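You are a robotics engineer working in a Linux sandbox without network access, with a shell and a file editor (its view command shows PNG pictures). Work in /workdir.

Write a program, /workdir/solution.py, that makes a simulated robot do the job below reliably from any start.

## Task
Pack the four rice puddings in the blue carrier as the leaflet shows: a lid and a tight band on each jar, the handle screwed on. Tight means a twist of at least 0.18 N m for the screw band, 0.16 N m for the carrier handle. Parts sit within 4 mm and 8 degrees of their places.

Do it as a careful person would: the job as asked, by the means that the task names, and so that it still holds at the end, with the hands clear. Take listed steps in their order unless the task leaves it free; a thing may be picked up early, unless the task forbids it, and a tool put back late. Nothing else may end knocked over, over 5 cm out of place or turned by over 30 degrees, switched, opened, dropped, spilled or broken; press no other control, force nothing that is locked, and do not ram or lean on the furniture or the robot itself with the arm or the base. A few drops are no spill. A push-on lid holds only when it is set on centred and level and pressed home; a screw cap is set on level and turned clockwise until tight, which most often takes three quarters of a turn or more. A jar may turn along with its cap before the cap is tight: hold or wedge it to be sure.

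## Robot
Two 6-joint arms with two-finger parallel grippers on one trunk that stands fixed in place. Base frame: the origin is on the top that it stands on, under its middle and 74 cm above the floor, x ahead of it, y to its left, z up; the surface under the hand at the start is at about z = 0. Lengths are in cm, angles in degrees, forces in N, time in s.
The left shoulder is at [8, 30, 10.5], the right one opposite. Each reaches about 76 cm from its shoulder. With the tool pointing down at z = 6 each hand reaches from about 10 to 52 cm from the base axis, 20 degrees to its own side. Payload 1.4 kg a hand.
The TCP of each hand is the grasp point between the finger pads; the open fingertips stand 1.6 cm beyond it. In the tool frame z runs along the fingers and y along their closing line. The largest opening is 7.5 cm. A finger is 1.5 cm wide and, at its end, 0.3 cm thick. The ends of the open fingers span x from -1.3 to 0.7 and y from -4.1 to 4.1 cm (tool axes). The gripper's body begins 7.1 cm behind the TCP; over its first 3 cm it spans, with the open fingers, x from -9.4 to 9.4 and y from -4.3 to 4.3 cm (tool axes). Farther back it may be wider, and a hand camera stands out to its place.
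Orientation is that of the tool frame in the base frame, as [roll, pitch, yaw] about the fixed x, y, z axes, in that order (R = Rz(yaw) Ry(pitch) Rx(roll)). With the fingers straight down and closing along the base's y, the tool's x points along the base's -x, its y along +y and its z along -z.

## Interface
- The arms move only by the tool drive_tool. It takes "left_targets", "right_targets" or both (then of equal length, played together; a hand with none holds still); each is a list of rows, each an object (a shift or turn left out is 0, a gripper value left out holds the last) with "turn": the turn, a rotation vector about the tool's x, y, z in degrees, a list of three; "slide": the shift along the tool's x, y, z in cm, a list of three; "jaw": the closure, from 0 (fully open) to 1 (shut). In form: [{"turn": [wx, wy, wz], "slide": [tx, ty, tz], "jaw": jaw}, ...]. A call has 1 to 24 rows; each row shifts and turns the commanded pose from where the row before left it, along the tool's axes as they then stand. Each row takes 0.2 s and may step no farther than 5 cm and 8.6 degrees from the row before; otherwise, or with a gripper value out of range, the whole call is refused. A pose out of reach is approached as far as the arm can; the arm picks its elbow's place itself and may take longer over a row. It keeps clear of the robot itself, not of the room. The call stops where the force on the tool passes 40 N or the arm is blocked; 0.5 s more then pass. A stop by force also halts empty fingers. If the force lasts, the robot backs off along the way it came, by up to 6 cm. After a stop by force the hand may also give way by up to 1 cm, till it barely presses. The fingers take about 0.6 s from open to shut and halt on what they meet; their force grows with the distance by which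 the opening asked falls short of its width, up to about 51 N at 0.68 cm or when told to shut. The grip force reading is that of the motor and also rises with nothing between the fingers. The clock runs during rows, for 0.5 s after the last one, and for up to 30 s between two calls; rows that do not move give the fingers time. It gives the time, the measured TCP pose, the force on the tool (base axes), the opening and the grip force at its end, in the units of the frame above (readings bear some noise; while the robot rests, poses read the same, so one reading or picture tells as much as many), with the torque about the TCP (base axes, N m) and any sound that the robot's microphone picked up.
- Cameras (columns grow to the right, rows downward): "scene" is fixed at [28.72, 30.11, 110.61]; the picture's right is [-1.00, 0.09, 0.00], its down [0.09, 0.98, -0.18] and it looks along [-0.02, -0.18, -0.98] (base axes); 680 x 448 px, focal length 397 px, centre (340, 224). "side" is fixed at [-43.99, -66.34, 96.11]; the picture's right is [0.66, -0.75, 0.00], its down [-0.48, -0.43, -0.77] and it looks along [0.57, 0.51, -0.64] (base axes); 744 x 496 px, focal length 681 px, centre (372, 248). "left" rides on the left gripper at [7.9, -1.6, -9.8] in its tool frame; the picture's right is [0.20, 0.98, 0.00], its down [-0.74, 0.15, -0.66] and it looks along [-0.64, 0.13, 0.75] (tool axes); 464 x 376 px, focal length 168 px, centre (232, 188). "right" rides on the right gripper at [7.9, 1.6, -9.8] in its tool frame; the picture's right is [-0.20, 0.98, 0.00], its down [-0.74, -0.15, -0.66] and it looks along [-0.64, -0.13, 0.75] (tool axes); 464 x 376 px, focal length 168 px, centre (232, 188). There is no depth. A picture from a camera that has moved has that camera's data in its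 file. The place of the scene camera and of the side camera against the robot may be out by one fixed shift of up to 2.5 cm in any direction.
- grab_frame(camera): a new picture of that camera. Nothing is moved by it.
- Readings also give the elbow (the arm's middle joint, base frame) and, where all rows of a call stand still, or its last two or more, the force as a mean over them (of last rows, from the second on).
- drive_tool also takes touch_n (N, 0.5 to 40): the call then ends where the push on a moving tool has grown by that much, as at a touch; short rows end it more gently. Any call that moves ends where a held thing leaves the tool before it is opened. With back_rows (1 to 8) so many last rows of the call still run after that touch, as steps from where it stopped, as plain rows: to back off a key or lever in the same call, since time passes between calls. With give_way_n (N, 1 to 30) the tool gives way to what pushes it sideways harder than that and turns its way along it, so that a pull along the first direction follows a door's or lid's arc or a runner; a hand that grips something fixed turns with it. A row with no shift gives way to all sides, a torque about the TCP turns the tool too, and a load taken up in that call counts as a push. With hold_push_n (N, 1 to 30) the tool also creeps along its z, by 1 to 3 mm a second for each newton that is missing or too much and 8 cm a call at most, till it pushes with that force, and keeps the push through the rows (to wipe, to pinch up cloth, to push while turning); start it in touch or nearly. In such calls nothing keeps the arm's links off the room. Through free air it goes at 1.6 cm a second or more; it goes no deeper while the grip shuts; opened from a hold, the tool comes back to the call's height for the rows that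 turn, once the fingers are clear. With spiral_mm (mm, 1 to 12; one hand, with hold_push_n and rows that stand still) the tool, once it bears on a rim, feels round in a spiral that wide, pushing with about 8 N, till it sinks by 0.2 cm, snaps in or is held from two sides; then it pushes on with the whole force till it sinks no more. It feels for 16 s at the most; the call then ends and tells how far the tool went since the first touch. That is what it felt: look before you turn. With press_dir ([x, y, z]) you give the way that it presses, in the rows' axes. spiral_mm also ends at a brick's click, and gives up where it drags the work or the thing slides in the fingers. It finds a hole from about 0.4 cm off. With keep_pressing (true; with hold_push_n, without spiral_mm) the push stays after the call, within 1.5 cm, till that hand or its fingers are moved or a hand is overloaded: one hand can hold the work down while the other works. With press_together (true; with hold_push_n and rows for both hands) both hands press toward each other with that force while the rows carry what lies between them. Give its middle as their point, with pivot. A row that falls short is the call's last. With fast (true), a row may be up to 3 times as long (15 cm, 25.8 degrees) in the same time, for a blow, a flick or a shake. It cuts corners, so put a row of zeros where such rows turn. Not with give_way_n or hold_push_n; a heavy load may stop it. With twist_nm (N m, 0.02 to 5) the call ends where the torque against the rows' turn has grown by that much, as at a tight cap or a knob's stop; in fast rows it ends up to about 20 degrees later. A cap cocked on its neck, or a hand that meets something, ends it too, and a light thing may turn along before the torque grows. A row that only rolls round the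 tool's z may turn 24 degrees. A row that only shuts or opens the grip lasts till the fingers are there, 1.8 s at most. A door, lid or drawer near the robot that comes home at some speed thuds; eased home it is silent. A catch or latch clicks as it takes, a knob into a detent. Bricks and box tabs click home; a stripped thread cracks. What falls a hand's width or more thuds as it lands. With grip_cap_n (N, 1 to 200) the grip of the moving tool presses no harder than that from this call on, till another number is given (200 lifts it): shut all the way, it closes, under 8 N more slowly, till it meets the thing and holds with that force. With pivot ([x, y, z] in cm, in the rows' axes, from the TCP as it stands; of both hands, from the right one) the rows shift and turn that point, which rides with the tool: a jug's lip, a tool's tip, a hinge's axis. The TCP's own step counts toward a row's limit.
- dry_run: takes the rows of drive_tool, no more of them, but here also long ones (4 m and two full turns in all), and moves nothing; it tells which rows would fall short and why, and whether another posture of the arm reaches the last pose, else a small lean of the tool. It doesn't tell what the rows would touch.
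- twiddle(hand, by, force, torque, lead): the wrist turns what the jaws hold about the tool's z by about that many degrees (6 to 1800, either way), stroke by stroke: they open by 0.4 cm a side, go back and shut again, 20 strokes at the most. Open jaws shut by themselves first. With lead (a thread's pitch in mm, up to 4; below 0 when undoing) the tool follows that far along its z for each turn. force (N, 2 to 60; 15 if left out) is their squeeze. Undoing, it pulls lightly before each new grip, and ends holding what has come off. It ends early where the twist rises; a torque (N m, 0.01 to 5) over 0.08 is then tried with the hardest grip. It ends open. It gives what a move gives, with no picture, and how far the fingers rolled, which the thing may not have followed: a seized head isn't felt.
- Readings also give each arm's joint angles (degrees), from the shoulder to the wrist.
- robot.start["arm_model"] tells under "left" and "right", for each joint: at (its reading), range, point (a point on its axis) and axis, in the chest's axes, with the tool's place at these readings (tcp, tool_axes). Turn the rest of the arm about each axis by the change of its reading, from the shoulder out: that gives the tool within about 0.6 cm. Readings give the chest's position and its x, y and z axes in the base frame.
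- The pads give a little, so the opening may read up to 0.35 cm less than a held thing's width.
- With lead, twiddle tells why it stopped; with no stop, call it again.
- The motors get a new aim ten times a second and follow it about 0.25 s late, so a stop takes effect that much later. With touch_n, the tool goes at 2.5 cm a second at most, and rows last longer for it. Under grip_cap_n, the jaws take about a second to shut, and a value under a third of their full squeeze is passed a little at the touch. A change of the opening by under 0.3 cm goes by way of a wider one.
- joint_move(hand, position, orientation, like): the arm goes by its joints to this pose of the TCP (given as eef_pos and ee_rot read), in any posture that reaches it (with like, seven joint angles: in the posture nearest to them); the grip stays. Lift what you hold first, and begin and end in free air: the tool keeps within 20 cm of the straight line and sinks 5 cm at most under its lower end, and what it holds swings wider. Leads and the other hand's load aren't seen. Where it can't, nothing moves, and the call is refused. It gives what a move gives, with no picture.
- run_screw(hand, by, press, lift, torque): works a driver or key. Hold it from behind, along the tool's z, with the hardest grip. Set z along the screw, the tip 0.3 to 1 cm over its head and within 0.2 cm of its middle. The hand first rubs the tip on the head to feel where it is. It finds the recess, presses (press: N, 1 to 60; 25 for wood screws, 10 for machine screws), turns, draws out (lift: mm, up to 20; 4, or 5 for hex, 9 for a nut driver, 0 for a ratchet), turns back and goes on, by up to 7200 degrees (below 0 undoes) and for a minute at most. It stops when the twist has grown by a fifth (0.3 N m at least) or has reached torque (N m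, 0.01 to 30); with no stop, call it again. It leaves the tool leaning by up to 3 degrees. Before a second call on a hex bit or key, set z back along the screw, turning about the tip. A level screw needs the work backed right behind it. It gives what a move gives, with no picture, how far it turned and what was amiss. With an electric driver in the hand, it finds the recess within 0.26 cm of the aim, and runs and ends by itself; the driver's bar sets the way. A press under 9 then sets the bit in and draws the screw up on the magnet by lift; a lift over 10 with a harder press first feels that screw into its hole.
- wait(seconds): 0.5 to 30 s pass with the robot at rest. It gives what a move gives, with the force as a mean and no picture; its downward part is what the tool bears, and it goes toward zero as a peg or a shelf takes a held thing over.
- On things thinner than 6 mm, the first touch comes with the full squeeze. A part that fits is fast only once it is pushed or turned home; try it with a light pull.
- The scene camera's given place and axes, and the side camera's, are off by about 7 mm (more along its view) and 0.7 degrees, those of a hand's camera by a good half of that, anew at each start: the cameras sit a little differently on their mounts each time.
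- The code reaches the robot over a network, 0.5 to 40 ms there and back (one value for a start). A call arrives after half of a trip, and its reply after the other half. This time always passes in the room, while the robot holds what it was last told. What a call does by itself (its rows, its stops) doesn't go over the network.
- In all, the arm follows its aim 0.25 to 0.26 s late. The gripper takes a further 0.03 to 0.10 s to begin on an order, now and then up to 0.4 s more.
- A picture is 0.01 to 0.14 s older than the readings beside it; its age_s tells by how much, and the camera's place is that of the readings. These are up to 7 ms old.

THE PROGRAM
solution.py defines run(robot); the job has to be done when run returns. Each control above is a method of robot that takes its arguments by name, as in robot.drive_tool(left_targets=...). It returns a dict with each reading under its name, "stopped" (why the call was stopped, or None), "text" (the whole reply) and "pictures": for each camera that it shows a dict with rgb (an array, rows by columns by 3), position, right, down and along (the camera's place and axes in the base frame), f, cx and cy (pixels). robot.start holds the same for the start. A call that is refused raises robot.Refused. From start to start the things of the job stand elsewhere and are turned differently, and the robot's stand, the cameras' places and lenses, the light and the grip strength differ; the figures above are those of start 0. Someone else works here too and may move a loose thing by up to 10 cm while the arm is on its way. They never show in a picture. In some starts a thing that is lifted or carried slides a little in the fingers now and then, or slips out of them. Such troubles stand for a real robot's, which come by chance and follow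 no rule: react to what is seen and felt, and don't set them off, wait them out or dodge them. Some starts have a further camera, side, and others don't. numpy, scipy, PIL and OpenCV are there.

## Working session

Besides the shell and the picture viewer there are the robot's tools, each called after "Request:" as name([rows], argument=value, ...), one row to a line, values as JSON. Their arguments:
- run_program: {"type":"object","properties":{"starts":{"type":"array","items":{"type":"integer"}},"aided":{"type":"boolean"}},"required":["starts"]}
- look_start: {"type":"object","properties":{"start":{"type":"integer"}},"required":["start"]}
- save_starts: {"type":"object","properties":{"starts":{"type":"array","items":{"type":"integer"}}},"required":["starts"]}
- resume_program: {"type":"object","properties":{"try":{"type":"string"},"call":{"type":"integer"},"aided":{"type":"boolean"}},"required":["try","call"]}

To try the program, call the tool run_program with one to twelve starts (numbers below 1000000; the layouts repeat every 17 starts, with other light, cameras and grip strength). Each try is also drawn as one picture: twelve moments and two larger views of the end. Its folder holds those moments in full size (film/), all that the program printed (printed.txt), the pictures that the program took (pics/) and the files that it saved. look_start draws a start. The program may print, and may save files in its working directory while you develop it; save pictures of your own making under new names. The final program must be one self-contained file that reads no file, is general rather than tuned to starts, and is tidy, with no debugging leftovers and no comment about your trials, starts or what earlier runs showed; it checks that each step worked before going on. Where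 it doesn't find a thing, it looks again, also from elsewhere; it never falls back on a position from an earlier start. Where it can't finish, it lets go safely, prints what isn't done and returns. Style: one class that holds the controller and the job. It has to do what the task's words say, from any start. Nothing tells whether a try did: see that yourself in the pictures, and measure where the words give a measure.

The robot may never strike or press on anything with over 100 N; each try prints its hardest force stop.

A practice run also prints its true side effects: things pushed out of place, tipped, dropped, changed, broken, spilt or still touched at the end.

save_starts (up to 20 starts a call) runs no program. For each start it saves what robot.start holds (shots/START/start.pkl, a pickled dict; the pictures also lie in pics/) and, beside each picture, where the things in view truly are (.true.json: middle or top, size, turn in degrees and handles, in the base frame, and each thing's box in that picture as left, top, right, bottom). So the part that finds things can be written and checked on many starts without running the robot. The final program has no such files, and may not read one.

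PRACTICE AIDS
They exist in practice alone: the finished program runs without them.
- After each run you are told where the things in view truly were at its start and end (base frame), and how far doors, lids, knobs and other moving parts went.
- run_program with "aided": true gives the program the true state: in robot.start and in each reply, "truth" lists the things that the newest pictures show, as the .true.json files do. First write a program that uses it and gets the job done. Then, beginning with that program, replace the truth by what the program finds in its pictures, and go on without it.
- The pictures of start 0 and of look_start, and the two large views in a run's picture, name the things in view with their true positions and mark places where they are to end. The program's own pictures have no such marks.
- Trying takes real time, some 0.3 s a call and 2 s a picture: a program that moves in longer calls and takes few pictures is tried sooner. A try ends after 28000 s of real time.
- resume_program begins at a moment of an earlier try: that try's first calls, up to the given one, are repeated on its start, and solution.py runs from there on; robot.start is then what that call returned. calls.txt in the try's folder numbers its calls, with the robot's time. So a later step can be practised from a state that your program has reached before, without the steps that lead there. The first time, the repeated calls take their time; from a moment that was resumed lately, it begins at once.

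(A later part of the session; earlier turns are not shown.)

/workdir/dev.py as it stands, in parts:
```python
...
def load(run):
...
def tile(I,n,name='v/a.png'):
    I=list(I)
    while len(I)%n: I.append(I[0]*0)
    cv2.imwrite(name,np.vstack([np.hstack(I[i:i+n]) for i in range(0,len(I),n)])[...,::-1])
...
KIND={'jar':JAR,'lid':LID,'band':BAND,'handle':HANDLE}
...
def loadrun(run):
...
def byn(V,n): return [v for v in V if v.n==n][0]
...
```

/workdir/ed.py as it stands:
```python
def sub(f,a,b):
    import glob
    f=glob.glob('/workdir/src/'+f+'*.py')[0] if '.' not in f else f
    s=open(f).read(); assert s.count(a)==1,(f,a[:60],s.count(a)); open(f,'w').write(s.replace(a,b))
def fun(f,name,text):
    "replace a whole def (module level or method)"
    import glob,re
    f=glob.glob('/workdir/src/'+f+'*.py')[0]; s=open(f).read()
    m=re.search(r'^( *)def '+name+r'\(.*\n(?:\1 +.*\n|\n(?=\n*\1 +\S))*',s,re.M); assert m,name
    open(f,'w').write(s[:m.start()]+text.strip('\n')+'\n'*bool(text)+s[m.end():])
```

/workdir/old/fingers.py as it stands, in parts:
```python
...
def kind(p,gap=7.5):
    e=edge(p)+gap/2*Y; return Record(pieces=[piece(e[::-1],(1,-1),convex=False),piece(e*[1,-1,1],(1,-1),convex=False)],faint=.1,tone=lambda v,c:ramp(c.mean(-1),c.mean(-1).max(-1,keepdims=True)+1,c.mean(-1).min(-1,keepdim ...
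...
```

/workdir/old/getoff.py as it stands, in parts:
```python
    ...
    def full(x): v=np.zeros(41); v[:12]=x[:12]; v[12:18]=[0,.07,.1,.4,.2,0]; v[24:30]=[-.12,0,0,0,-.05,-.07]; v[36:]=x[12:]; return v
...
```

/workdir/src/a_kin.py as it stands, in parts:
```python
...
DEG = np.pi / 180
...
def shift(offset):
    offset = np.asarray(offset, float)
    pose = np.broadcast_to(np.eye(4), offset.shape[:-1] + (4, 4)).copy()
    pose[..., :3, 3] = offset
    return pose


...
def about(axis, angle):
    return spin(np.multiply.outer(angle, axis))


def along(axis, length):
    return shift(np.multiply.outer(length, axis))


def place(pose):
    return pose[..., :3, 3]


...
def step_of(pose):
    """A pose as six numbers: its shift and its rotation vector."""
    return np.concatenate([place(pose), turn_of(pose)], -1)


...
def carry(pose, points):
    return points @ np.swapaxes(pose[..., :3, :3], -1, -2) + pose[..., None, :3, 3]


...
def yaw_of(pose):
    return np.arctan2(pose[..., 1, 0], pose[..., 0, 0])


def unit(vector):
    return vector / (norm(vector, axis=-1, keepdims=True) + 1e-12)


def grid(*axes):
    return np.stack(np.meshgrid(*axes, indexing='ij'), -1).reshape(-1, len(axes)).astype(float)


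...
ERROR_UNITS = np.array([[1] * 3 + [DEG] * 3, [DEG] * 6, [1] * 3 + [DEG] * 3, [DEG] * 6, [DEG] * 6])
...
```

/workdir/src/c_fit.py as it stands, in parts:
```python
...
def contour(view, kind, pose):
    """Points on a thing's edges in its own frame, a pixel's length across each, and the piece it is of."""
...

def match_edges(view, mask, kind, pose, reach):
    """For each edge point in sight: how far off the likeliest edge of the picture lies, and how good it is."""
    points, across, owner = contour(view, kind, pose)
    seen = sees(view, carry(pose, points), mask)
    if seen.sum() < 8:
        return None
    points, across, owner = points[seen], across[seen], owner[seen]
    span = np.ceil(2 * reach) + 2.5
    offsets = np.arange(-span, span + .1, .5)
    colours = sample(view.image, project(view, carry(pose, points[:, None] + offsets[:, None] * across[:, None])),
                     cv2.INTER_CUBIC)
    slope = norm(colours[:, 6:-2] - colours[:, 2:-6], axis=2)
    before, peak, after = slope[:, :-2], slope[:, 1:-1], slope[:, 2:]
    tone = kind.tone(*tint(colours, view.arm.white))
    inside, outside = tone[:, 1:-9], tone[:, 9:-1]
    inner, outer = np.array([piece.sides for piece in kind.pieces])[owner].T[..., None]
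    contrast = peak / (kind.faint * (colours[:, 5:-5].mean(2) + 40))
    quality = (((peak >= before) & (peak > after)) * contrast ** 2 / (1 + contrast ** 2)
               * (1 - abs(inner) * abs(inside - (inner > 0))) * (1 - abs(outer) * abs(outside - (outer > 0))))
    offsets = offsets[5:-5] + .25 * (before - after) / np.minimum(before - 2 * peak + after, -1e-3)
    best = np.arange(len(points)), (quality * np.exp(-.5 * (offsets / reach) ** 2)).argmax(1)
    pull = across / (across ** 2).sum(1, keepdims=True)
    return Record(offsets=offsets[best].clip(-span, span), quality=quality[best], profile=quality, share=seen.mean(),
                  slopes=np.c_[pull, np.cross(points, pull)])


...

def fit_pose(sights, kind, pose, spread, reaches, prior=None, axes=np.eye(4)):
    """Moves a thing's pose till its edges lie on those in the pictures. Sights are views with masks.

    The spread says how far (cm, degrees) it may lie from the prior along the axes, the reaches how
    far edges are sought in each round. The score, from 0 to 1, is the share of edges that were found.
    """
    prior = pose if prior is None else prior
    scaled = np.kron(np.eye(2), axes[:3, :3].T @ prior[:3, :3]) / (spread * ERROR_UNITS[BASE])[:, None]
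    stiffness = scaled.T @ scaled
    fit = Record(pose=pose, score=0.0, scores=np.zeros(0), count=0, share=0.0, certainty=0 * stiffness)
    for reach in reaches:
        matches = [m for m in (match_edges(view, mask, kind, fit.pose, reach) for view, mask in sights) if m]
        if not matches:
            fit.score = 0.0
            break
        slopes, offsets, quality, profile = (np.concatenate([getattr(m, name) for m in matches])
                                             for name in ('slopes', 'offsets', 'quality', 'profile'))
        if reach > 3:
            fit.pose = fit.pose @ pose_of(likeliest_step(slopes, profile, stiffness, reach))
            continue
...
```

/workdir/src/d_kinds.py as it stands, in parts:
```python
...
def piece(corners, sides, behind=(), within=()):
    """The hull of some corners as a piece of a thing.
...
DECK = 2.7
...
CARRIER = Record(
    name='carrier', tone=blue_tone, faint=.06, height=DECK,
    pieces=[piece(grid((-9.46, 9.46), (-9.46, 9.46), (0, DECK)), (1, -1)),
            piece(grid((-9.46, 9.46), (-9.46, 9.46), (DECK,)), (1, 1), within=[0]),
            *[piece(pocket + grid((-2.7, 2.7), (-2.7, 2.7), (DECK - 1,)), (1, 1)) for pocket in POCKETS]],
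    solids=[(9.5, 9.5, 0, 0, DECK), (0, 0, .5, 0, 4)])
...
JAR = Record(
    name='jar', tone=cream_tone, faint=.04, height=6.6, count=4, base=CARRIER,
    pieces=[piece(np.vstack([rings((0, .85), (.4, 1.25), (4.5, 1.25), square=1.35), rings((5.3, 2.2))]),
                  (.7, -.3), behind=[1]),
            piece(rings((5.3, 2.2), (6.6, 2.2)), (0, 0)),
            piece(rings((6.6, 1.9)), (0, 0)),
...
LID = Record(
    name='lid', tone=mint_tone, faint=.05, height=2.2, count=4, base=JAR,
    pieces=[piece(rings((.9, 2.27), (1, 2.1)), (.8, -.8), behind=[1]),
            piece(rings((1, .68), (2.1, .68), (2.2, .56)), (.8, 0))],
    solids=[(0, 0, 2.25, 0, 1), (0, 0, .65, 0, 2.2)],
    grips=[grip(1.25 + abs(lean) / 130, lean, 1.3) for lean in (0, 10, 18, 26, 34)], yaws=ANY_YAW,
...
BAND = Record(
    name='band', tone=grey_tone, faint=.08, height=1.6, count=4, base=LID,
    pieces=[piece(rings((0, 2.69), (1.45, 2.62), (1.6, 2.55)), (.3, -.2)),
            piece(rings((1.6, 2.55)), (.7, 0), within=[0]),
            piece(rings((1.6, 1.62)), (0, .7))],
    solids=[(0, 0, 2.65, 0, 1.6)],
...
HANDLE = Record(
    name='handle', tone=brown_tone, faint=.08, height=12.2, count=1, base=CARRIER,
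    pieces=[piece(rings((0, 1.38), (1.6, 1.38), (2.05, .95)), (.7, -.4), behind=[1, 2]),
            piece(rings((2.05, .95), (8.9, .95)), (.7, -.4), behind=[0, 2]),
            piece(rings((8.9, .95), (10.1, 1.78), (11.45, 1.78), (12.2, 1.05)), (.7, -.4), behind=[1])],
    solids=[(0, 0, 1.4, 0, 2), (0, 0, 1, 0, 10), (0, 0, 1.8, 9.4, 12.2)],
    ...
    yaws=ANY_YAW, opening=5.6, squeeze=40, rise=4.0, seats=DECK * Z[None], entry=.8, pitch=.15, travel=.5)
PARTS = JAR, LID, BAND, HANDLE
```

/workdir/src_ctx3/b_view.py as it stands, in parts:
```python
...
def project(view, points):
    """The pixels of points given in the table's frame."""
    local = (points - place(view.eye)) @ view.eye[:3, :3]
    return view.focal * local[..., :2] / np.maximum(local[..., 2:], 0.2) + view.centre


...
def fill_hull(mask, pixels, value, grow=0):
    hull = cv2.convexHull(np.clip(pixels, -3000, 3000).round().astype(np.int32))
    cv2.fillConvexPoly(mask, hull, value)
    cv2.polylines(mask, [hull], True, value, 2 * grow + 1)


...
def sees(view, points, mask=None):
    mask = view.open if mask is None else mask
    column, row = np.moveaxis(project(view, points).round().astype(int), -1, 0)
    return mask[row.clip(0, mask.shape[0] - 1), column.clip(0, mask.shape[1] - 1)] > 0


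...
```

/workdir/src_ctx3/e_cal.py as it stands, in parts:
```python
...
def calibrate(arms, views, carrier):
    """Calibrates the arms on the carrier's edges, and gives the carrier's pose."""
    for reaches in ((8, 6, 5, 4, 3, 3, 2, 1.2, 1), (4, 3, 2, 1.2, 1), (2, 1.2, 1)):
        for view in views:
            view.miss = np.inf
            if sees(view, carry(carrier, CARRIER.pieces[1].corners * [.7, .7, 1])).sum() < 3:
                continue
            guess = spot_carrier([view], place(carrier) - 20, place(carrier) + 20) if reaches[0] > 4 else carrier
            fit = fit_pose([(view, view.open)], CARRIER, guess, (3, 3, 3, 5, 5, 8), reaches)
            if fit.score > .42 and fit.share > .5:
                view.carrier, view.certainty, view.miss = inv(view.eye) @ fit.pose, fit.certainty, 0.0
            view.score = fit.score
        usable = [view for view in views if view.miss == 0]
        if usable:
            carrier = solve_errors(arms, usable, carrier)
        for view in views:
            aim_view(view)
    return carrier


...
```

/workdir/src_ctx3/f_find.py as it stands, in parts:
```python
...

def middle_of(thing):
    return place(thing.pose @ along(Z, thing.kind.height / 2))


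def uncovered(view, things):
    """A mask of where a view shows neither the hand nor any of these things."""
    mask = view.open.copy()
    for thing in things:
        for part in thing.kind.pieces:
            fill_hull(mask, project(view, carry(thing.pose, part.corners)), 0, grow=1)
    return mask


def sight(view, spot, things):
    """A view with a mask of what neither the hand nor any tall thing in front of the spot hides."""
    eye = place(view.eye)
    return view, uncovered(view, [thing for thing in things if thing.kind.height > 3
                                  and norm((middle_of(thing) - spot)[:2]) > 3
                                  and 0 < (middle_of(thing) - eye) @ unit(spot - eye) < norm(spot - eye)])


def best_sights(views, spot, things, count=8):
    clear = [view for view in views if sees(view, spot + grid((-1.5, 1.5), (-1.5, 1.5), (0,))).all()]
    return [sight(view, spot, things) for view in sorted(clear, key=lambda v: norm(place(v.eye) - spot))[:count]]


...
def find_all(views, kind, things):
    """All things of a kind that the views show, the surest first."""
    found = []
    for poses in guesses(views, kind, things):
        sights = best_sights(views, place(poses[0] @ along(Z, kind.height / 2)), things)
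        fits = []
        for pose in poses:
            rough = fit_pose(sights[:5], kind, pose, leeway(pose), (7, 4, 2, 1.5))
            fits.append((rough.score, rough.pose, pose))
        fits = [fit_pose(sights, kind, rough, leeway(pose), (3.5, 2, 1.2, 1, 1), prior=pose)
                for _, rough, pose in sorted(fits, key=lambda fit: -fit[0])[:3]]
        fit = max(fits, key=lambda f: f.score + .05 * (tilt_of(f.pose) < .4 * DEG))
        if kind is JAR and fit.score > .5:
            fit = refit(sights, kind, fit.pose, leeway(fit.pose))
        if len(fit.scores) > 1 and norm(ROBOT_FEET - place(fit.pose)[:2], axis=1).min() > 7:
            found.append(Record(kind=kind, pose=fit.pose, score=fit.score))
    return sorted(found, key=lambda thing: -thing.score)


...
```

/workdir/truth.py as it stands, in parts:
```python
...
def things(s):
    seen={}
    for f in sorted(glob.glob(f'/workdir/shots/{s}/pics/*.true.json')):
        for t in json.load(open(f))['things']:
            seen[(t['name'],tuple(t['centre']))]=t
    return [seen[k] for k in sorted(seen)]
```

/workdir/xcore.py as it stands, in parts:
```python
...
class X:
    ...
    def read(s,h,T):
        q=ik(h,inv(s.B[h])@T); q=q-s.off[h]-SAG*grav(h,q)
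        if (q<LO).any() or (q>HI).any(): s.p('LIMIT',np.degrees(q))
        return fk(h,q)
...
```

View /workdir/v/a.png

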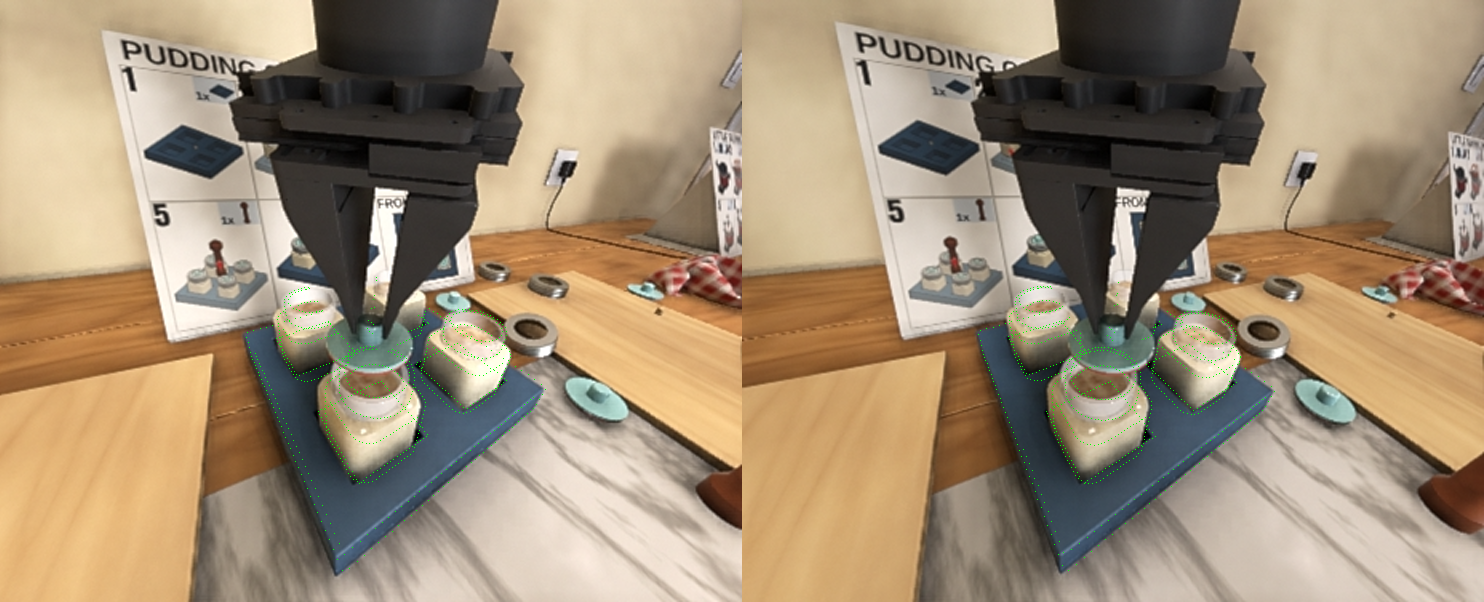

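```bash
cd /workdir && cat > t13.py <<'E'
from dev import *
# camera pose error in job views, from carrier with free pose
for run in sys.argv[1:]:
    A,V=loadrun(run); C0=[v for v in V if v.by=='pick'][0].things[0].pose
    for v in V:
        if v.by not in('put','bring','screw'): continue
        th=[t for t in v.things if any(t.kind is k for k in PARTS)]
        f=fit_pose([(v,uncovered(v,th))],CARRIER,C0,(1,1,1,3,3,3),(5,4,3,2,1.2,1,1))
        g=fit_pose([(v,uncovered(v,th))],CARRIER,C0,(1,1,.06,.15,.15,5),(5,4,3,2,1.2,1,1))
        T=C0@inv(f.pose)@v.tool; d=step_of(inv(v.tool)@T)
        print(v.n,v.by,v.arm.name[0],(v.joints/DEG).round(),'%.2f/%.2f n%d'%(f.score,g.score,f.count),place(T)-place(v.tool),(d[3:]/DEG).round(1),place(C0)[:2]-place(g.pose)[:2])
E
python t13.py 013_start1 | head -40; head -1 runs/013_start1/log.txt | tail -c 40; python -c "
from dev import *
A,V=loadrun('013_start1')
for a in A: print(a.errors/ERROR_UNITS)
for v in V[:42]:
    if v.by=='circle_carrier' and v.arm is A[0]: print((v.joints/DEG).round())"
```

```text
92 put l [-31.  36. -22.  57. -21.  44.] 0.77/0.77 n353 [ 0.02 -0.04 -0.02] [-0.  -0.1  0.2] [ 0.04 -0.02]
102 bring l [-31.  34. -28.  63. -21.  44.] 0.95/0.94 n206 [ 0.04 -0.04 -0.02] [ 0.  -0.1  0.1] [ 0.04 -0.04]
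113 put l [-28.  26.  -8.  55.  11. -37.] 0.71/0.69 n258 [-0.03  0.03 -0.04] [ 0.4 -0.3 -0.1] [-0.01 -0.03]
123 bring l [-28.  22.  -8.  56.  12. -38.] 0.91/0.90 n129 [-0.01  0.05 -0.06] [ 0.4 -0.4 -0.2] [-0.17 -0.08]
134 put l [-37.  15.  11.  36. -24.  35.] 0.54/0.54 n219 [-0.   -0.05 -0.03] [0.  0.2 0.1] [ 0.01 -0.03]
143 bring l [-34.   7.  13.  37. -30.  38.] 0.93/0.93 n96 [-0.   -0.04  0.03] [0.  0.1 0.1] [ 0.01 -0.05]
167 put l [-74.   6.  32.  65.  24.  53.] 0.71/0.64 n247 [-0.15 -0.27  0.73] [ 2.1 -0.5  0.1] [-0.04 -0.03]
176 put l [-76.  12.  33.  66.  31.  49.] 0.69/0.65 n256 [-0.03  0.34  0.45] [ 0.3 -0.4  0.3] [0.04 0.27]
185 put l [-77.  11.  30.  67.  27.  47.] 0.79/0.65 n224 [ 0.02 -0.04  0.75] [1.9 0.4 0.4] [0.24 0.14]
194 put l [-76.  11.  30.  67.  26.  49.] 0.79/0.67 n229 [ 0.01 -0.08  0.71] [1.9 0.1 0.3] [0.17 0.11]
205 put l [-76.  11.  28.  68.  25.  48.] 0.85/0.81 n217 [-0.11 -0.28  0.54] [ 1.6 -0.4  0.2] [-0.07 -0.03]
214 put l [-76.  12.  28.  71.  26.  47.] 0.86/0.79 n219 [-0.19 -0.27  0.45] [ 1.6 -0.2  0.2] [-0.19 -0.08]
269 put r [ 59.  39. -28.  58. -23.  43.] 0.61/0.58 n248 [-0.12 -0.13  0.03] [-0.7 -0.2  0.1] [-0.11 -0.06]
281 bring r [ 60.  38. -34.  62. -22.  43.] 0.88/0.88 n172 [-0.07 -0.1  -0.1 ] [-0.4 -0.6  0.2] [-0.06 -0.02]
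293 put l [-34.   9.   5.  56.  -1.  -0.] 0.71/0.65 n190 [0.02 0.51 0.1 ] [ 0.9 -0.1 -0. ] [-0.04  0.33]
301 put l [-35.  10.   4.  57.  -2.  -1.] 0.80/0.71 n156 [0.19 0.14 0.2 ] [ 0.5  1.  -0.4] [0.05 0.2 ]
308 put l [-35.   9.   5.  56.  -1.  -1.] 0.72/0.67 n182 [0.09 0.37 0.16] [ 0.8  0.4 -0.1] [-0.02  0.28]
315 put l [-35.  11.   2.  59.  -1.  -1.] 0.81/0.78 n153 [0.16 0.13 0.21] [ 0.2  1.  -0.3] [0.07 0.08]
324 put l [-10. -19.  44.  51.  -7.  26.] 0.86/0.79 n48 [-0.05  0.04 -0.44] [-0.6 -0.6  0.1] [-0.34  0.51]
375 put r [ 47.  28. -21.  63.  -4.   4.] 0.89/0.85 n159 [0.16 0.18 0.18] [0.  1.5 0.2] [0.03 0.03]
381 bring r [ 47.  28. -23.  65.  -4.   4.] 0.89/0.85 n159 [0.27 0.18 0.07] [-0.2  1.6  0.2] [0.04 0.02]
393 put l [-35.   9.   5.  56.  -1.  -1.] 0.71/0.68 n186 [0.03 0.51 0.14] [ 0.9 -0.  -0. ] [-0.03  0.34]
402 put l [-35.  13.  -1.  61.  -1.  -1.] 0.79/0.78 n157 [0.19 0.08 0.12] [ 0.2  1.  -0.2] [0.06 0.15]
410 put l [-35.  13.  -0.  61.  -2.  -0.] 0.84/0.82 n147 [0.16 0.13 0.14] [ 0.4  0.8 -0.2] [0.03 0.13]
416 bring l [-35.  13.  -2.  64.  -1.  -1.] 0.87/0.81 n145 [0.15 0.15 0.15] [ 0.5  0.9 -0.2] [-0.01  0.19]
427 put l [-27.  27. -18.  62.   1.  -7.] 0.86/0.88 n69 [-0.    0.12 -0.04] [ 0.1 -0.4 -0.1] [0.05 0.07]
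435 bring l [-26.  26. -19.  64.   1.  -7.] 0.85/0.82 n72 [-0.04 -0.   -0.05] [ 0.1 -0.3  0.1] [-0.02 -0.03]
447 put r [ 40.  28. -17.  42.  -3.  -2.] 0.83/0.83 n56 [0.04 0.11 0.  ] [-0.2 -0.1 -0.2] [0.04 0.12]
453 bring r [ 40.  30. -23.  49.  -3.  -2.] 0.91/0.91 n50 [0.05 0.05 0.  ] [-0.2  0.1 -0.1] [0.01 0.07]
463 put r [ 46.  28. -20.  62.  -4.   4.] 0.86/0.81 n157 [0.25 0.15 0.05] [-0.2  1.7  0.2] [0.03 0.02]
471 bring r [ 48.  33. -30.  83. -18. 101.] 0.90/0.85 n66 [-0.13 -0.05  0.06] [-0.1  0.   0.2] [-0.09 -0.07]
475 screw r [  44.   32.  -31.   82.   17. -100.] 0.84/0.83 n105 [-0.05 -0.1   0.06] [-0.   0.2  0.1] [-0.01 -0.13]
494 screw r [ 45.  34. -33.  83.  16. -97.] 0.83/0.80 n116 [-0.05  0.01  0.08] [-0.2  0.3 -0.1] [-0.04 -0.01]
507 put l [-35.  10.   6.  55.  -2.  -1.] 0.70/0.66 n181 [0.07 0.37 0.03] [ 1.   0.4 -0.1] [-0.08  0.25]
514 put l [-34.   7.   8.  52.  -3.  -1.] 0.70/0.64 n183 [0.08 0.44 0.26] [ 0.7  0.5 -0.2] [-0.01  0.34]
521 put l [-33.   2.  14.  46.  -5.  -1.] 0.73/0.66 n180 [ 0.15  0.77 -0.01] [ 1.8 -0.  -0.4] [-0.03  0.47]
528 put l [-34.  -2.  20.  40.  -4.  -1.] 0.71/0.64 n181 [0.08 0.8  0.13] [ 1.2  0.3 -0.5] [-0.03  0.62]
537 put l [-57.  -8.  44.  19.  -5.  -2.] 0.72/0.70 n73 [-0.13  0.01 -0.37] [-0.5  0.1  0.5] [-0.51 -0.09]
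654 put l [-34.   2.  15.  45.  -1.   0.] 0.69/0.62 n187 [0.1  0.77 0.04] [ 1.7  0.1 -0.4] [-0.07  0.5 ]
661 put l [-35.   2.  15.  45.  -1.  -2.] 0.68/0.60 n187 [-0.2   0.38 -0.44] [-0.9 -1.1  0.5] [-0.2   0.41]
78) cpu 19 [np.int64(15), np.int64(16)]
[[-0.26  0.3  -0.15  0.03 -0.74  0.  ]
 [ 0.19  0.5  -0.43  1.44  0.07  2.59]
 [ 0.13  0.1  -0.56 -0.12 -0.4  -0.37]
 [ 0.    0.06  0.06  0.2   0.26  0.  ]
 [-0.13  0.   -0.    0.   -0.04 -0.05]]
[[ 0.26 -0.3   0.   -0.65 -0.71 -0.  ]
 [-0.29  0.54 -0.24  1.68  2.62  4.37]
 [-0.16 -0.21  0.61 -0.16 -0.19 -0.04]
 [ 0.    0.05  0.07  0.29  0.23  0.  ]
 [-0.14  0.    0.01  0.   -0.02 -0.06]]
[ 32. -35.  15.  66.  -0.  -1.]
[ -53.   28.  -41.   80.   28. -105.]
[ -39.   -8.    1.   79.   -0. -101.]
[ -3.  13.  -5.  54. -44. -95.]
[-49. -30.  32.  35.  -2. -25.]
[-60.  -5.  -1.  73.  35. -25.]
[-36.  14. -36.  80. -20.  -9.]
[-13. -20.  25.  40.  -4.  67.]
[-64.  -7.  11.  67.  36.  86.]
[-41.  21. -29.  81.  11.  88.]
[ -6.  18. -15.  53. -40.  94.]
[ 32. -35.  15.  65.  -0.   0.]
```

```bash
cd /workdir && cat > t14.py <<'E'
from dev import *
I=[]
for run,ns in (('013_start1',(293,375)),):
  A,V=loadrun(run); C0=[v for v in V if v.by=='pick'][0].things[0].pose
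  for n in ns:
    v=byn(V,n); o=np.array([130,10]); k=4
    im=v.image[o[1]:o[1]+180,o[0]:o[0]+200].astype(float); im=(255*np.clip(im/200,0,1)**.8).astype(np.uint8)
    im=cv2.resize(im,None,fx=k,fy=k,interpolation=cv2.INTER_CUBIC)
    for t in [Record(kind=CARRIER,pose=C0)]+[Record(kind=t.kind,pose=C0@shift(t.kind.seats[t.seat])) for t in v.things if t.seat is not None]:
        p=carry(t.pose,contour(v,t.kind,t.pose)[0])[::2]
        for u in project(v,p): cv2.circle(im,tuple(((u-o+.5)*k-.5).round().astype(int).tolist()),1,(255,0,0),-1)
    I.append(im[::-1,::-1])
tile(I,2)
E
python t14.py
```

```text
(no output)
```

View /workdir/v/a.png

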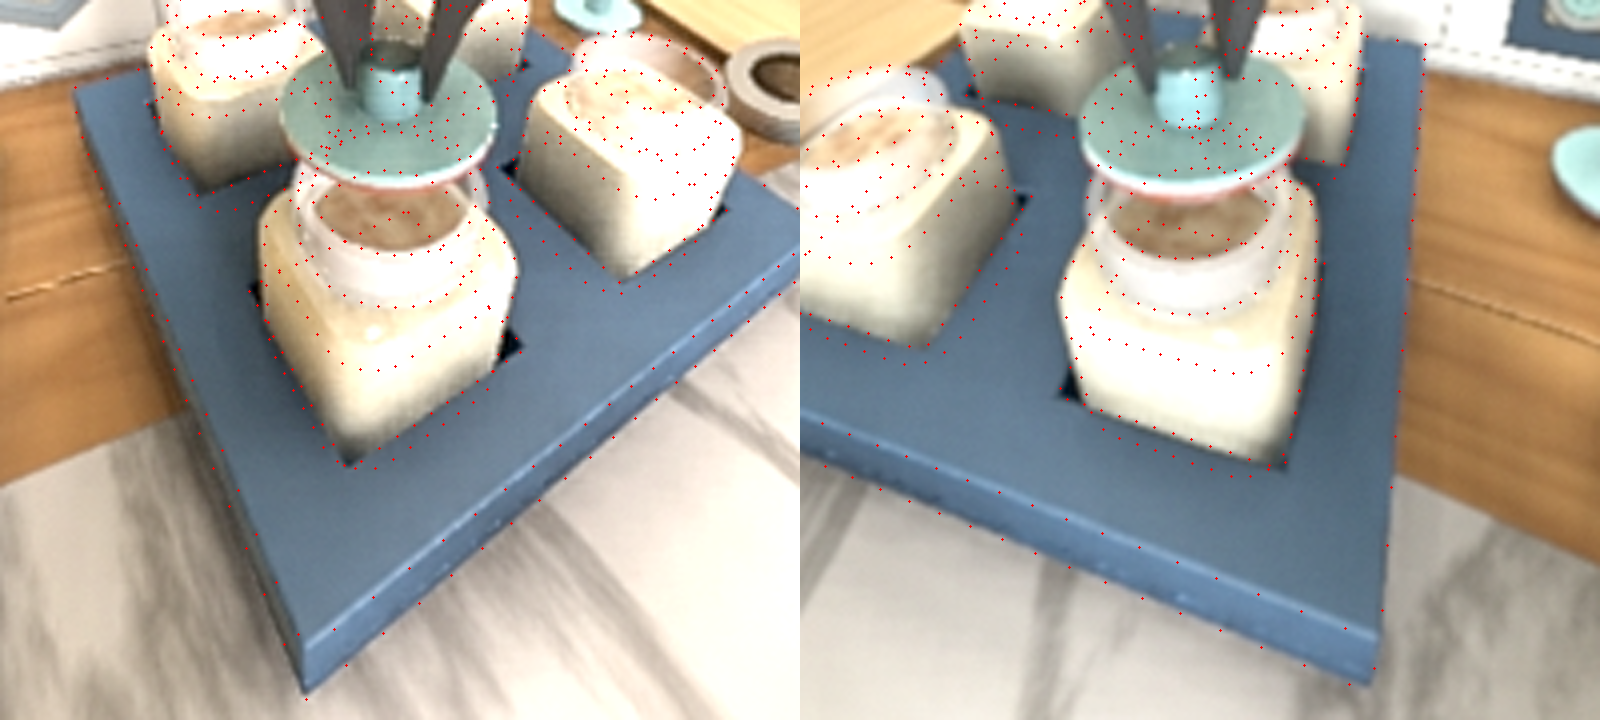

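```bash
cd /workdir && cat > e2.py <<'E'
from ed import *
sub('c_','''def match_edges(view, mask, kind, pose, reach):''','''def match_edges(sight, pose, reach):''')
sub('c_','''    points, across, owner = contour(view, kind, pose)
    seen = sees(view, carry(pose, points), mask)
''','''    view, kind = sight.view, sight.kind
    points, across, owner = contour(view, kind, pose @ sight.offset)
    points, across = carry(sight.offset, points), across @ sight.offset[:3, :3].T
    seen = sees(view, carry(pose, points), sight.mask)
''')
sub('c_',"def fit_pose(sights, kind, pose,","def fit_pose(sights, pose,")
sub('c_',"(match_edges(view, mask, kind, fit.pose, reach) for view, mask in sights)","(match_edges(sight, fit.pose, reach) for sight in sights)")
sub('c_'," Sights are views with masks.","")
sub('c_',"def match_edges(",'''def middle_of(thing):
    return place(thing.pose @ along(Z, thing.kind.height / 2))


def sight_of(view, kind, hiders=(), offset=np.eye(4)):
    """A view of a kind of thing, with a mask of where neither the hand nor any of the hiders is."""
    mask = view.open.copy()
    for thing in hiders:
        for part in thing.kind.pieces:
            fill_hull(mask, project(view, carry(thing.pose, part.corners)), 0, grow=1)
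    return Record(view=view, kind=kind, mask=mask, offset=offset)


def match_edges(''')
sub('e_',"fit_pose([(view, view.open)], CARRIER, guess","fit_pose([sight_of(view, CARRIER)], guess")
fun('f_','middle_of',''); fun('f_','uncovered','')
fun('f_','sight','''
def in_front(view, spot, things):
    """The parts that are nearer to the eye than a spot."""
    eye = place(view.eye)
    return [thing for thing in things if is_part(thing)
            and 0 < (middle_of(thing) - eye) @ unit(spot - eye) < norm(spot - eye) - 1.2]
''')
fun('f_','best_sights','''
def best_views(views, spot, count=8):
    clear = [view for view in views if sees(view, spot + grid((-1.5, 1.5), (-1.5, 1.5), (0,))).all()]
    return sorted(clear, key=lambda view: norm(place(view.eye) - spot))[:count]
''')
fun('f_','refit','''
def refit(sights, pose, spread):
    """Fits a thing whose pose is roughly known. A jar's turn shows only faintly, so several are tried."""
    turns = np.array([0, -15, 15, -30, 30, 45] if sights and sights[0].kind is JAR else [0]) * DEG
    return max((fit_pose(sights, turned, spread, (5, 3, 2, 1.2, 1, 1)) for turned in pose @ about(Z, turns)),
               key=lambda fit: fit.score)
''')
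sub('f_',"        sights = best_sights(views, place(poses[0] @ along(Z, kind.height / 2)), things)\n","        spot = place(poses[0] @ along(Z, kind.height / 2))\n        sights = [sight_of(view, kind, in_front(view, spot, things)) for view in best_views(views, spot)]\n")
sub('f_',"fit_pose(sights[:5], kind, pose","fit_pose(sights[:5], pose")
sub('f_',"fit_pose(sights, kind, rough","fit_pose(sights, rough")
sub('f_',"refit(sights, kind, fit.pose","refit(sights, fit.pose")
sub('d_',"PARTS = JAR, LID, BAND, HANDLE\n",'''PARTS = JAR, LID, BAND, HANDLE


def is_part(thing):
    return any(thing.kind is kind for kind in PARTS)


def shown_kind(thing):
    """A thing's kind, less what a pocket hides of it."""
    if thing.seat is None:
        return thing.kind
    floor = [-np.inf, -np.inf, DECK - thing.kind.seats[0, 2]]
    pieces = [piece(np.maximum(each.corners, floor), each.sides, each.behind, each.within) for each in thing.kind.pieces]
    return Record(**{**vars(thing.kind), 'pieces': pieces})
''')
import re
s=open('src/f_find.py').read(); open('src/f_find.py','w').write(re.sub(r'\n{4,}','\n\n\n',s))
E
python e2.py; cat >> dev.py <<'E'
NAMES = {'jar': 'pudding jar', 'lid': 'pudding jar lid', 'band': 'screw band', 'handle': 'carrier handle', 'carrier': 'jar carrier'}
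def tframe(V):
    v=[v for v in V if v.by=='pick'][0]; C=v.things[0].pose; tc=[t for w in V for t in w.truth if t['name']=='jar carrier'][0]
    return C,shift(place(C))@about(Z,((yaw_of(C)/DEG-tc['yaw']+45)%90-45)*DEG)@shift([-tc['centre'][0],-tc['centre'][1],0])
def tnear(v,G,name,p):
    L=[t for t in v.truth if t['name']==NAMES[name]]
    if not L: return np.full(3,np.nan),None
    t=min(L,key=lambda t:norm(carry(G,np.array([t['centre']]))[0]-p)); return carry(G,np.array([t['centre']]))[0],t
E
cat > t15.py <<'E'
from dev import *
# cache put views: held thing fitted from truth
R=[]
for run in sys.argv[1:]:
    run=run[5:]; A,V=loadrun(run); C0,G=tframe(V)
    for v in V:
        if v.by!='put': continue
        c=[(norm(tnear(v,G,k.name,place(v.tool))[0]-place(v.tool))-k.height*.4,k) for k in PARTS]; k=min([x for x in c if x[0]==x[0]],key=lambda x:x[0])[1]
        p,t=tnear(v,G,k.name,place(v.tool)); pc,tc=tnear(v,G,'carrier',p)
        if tc is None: continue
        seats=carry(C0,k.seats); s=norm((seats-p)[:,:2],axis=1).argmin()
        if norm((seats[s]-p)[:2])>1.5: continue
        f=refit([sight_of(v,k)],shift(p)@about(Z,yaw_of(C0))@along(Z,-k.height/2),(.5,.5,.5,5,5,5))
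        th=[x for x in v.things if x.seat is not None]
        R.append(dict(run=run,v=v,k=k.name,held=f.pose,s=s,p=p,pc=pc,C0=C0,G=G))
for r in R: v=r['v']; v.things=[(t.kind.name,t.pose,t.seat) for t in v.things]
pickle.dump(R,open('puts.pkl','wb')); print(len(R))
E
python t15.py runs/013_start*
cat > t16.py <<'E'
from dev import *
R=pickle.load(open('puts.pkl','rb')); O=[]
for r in R:
    v=r['v']; k=KIND[r['k']]; things=[Record(kind=KIND[a],pose=b,seat=c) for a,b,c in v.things]; C0=r['C0']; G=r['G']
    tc=tnear(v,G,'carrier',r['p'])[1]; t0=(yaw_of(C0)-yaw_of(G))/DEG; dy=(tc['yaw']-t0+45)%90-45
    if norm(r['pc'][:2]-place(C0)[:2])>.05 or abs(dy)>.5: continue
    held=Record(kind=k,pose=r['held'],seat=None); seated=[t for t in things if t.seat is not None]
    for t in seated: t.pose=C0@inv(things[0].pose)@t.pose
    seat=carry(C0,k.seats)[r['s']]; true=seat if k.base is CARRIER else tnear(v,G,'jar',seat)[0]
    herr=(r['p']-middle_of(held))[:2]; E=[]; P=seated+[held]
    sc=[sight_of(v,CARRIER,P)]
    sp=[sight_of(v,shown_kind(t),in_front(v,middle_of(t),P),inv(C0)@t.pose) for t in seated if not(t.kind is LID and any(o.kind is BAND and o.seat==t.seat for o in seated))]
    start=shift([.1,-.1,0])@C0
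    def at(pose): return carry(pose,k.seats)[r['s']]
    E.append(seat); a=fit_pose(sc,start,(1,1,.06,.15,.15,5),(4,3,2,1.2,1)); E.append(at(a.pose))
    b=fit_pose(sc+sp,start,(1,1,.06,.15,.15,5),(4,3,2,1.2,1)); E.append(at(b.pose))
    c=fit_pose(sc+sp,start,(1,1,.3,.5,.5,5),(4,3,2,1.2,1)); E.append(at(c.pose))
    if k.base is CARRIER: E.append(E[-1])
    else: E.append(at(fit_pose([s for s in sp if norm(place(s.offset)[:2]-k.seats[r['s']][:2])<1],b.pose,(.15,.15,.05,.1,.1,.1),(2,1.2,1,1)).pose))
    fw=unit((seat-place(v.eye))[:2]); M=np.array([fw,[-fw[1],fw[0]]])
    O.append((r['run'],v.n,k.name,np.array([M@((true-e)[:2]-herr) for e in E]),np.array([M@(true-e)[:2] for e in E]),a.score,b.score,a.count,b.count))
for k in PARTS:
    S=[o for o in O if o[2]==k.name]; E=np.array([o[3] for o in S]); print(k.name,len(S),'scores',np.percentile([o[5:] for o in S],[0,10,50],axis=0).T.tolist())
    for i,n in enumerate(('calib','carrier','assembly','assembly6','local')): print('  %10s'%n,'mean',np.nanmean(E[:,i],0),'sd',np.nanstd(E[:,i],0),'pct',np.nanpercentile(norm(E[:,i],axis=1),[50,90,100]), 'abs',np.nanmean([o[4][i] for o in S],0),np.nanstd([o[4][i] for o in S],0))
pickle.dump(O,open('o.pkl','wb'))
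E
python t16.py | sed 's/\([0-9]\.[0-9][0-9]\)[0-9]*/\1/g'
```

```text
206
jar 47 scores [[0.31, 0.73, 0.86], [0.46, 0.62, 0.73], [69.0, 127.4, 201.0], [278.0, 292.0, 388.0]]
       calib mean [-0.06  0.09] sd [0.13 0.12] pct [0.19 0.3  0.43] abs [0. 0.] [0. 0.]
     carrier mean [-0.1   0.05] sd [0.13 0.1 ] pct [0.17 0.28 0.44] abs [-0.04 -0.05] [0.1  0.06]
    assembly mean [-0.08  0.04] sd [0.13 0.1 ] pct [0.16 0.26 0.44] abs [-0.02 -0.06] [0.07 0.06]
   assembly6 mean [-0.09  0.04] sd [0.13 0.1 ] pct [0.17 0.27 0.42] abs [-0.02 -0.05] [0.05 0.05]
       local mean [-0.09  0.04] sd [0.13 0.1 ] pct [0.17 0.27 0.42] abs [-0.02 -0.05] [0.05 0.05]
lid 44 scores [[0.61, 0.68, 0.83], [0.57, 0.61, 0.67], [25.0, 54.3, 113.0], [386.0, 543.9, 619.5]]
       calib mean [-0.03 -0.02] sd [0.11 0.08] pct [0.1  0.22 0.37] abs [ 0.02 -0.03] [0.07 0.06]
     carrier mean [-0.03  0.03] sd [0.12 0.1 ] pct [0.12 0.27 0.38] abs [0.02 0.02] [0.12 0.1 ]
    assembly mean [-0.03  0.  ] sd [0.1  0.05] pct [0.09 0.17 0.29] abs [ 0.01 -0.  ] [0.09 0.08]
   assembly6 mean [-0.05  0.01] sd [0.1  0.07] pct [0.11 0.18 0.3 ] abs [-0.  0.] [0.09 0.09]
       local mean [-0.03 -0.  ] sd [0.09 0.04] pct [0.08 0.16 0.25] abs [ 0.02 -0.01] [0.09 0.08]
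band 50 scores [[0.58, 0.63, 0.78], [0.48, 0.51, 0.59], [22.0, 51.9, 154.0], [368.0, 533.4, 623.5]]
       calib mean [ 0.11 -0.02] sd [0.08 0.09] pct [0.17 0.24 0.32] abs [ 0.04 -0.03] [0.08 0.05]
     carrier mean [0.04 0.07] sd [0.14 0.22] pct [0.19 0.48 0.62] abs [-0.03  0.05] [0.14 0.21]
    assembly mean [ 0.13 -0.01] sd [0.1  0.08] pct [0.18 0.24 0.28] abs [ 0.06 -0.02] [0.13 0.09]
   assembly6 mean [0.07 0.02] sd [0.12 0.11] pct [0.14 0.22 0.52] abs [-0.    0.01] [0.13 0.11]
       local mean [0.14 0.  ] sd [0.11 0.06] pct [0.17 0.26 0.3 ] abs [ 0.07 -0.01] [0.13 0.08]
handle 9 scores [[0.0, 0.30, 0.88], [0.40, 0.47, 0.66], [0.0, 6.4, 62.0], [404.0, 512.0, 619.0]]
       calib mean [-0.08  0.03] sd [0.15 0.09] pct [0.08 0.31 0.42] abs [0. 0.] [0. 0.]
     carrier mean [-0.03  0.04] sd [0.12 0.12] pct [0.1  0.32 0.34] abs [0.05 0.01] [0.1  0.07]
    assembly mean [-0.27 -0.01] sd [0.48 0.22] pct [0.07 1.17 1.29] abs [-0.19 -0.04] [0.34 0.24]
   assembly6 mean [-0.09  0.02] sd [0.24 0.1 ] pct [0.08 0.26 0.8 ] abs [-0.01 -0.01] [0.24 0.12]
       local mean [-0.09  0.02] sd [0.24 0.1 ] pct [0.08 0.26 0.8 ] abs [-0.01 -0.01] [0.24 0.12]
```

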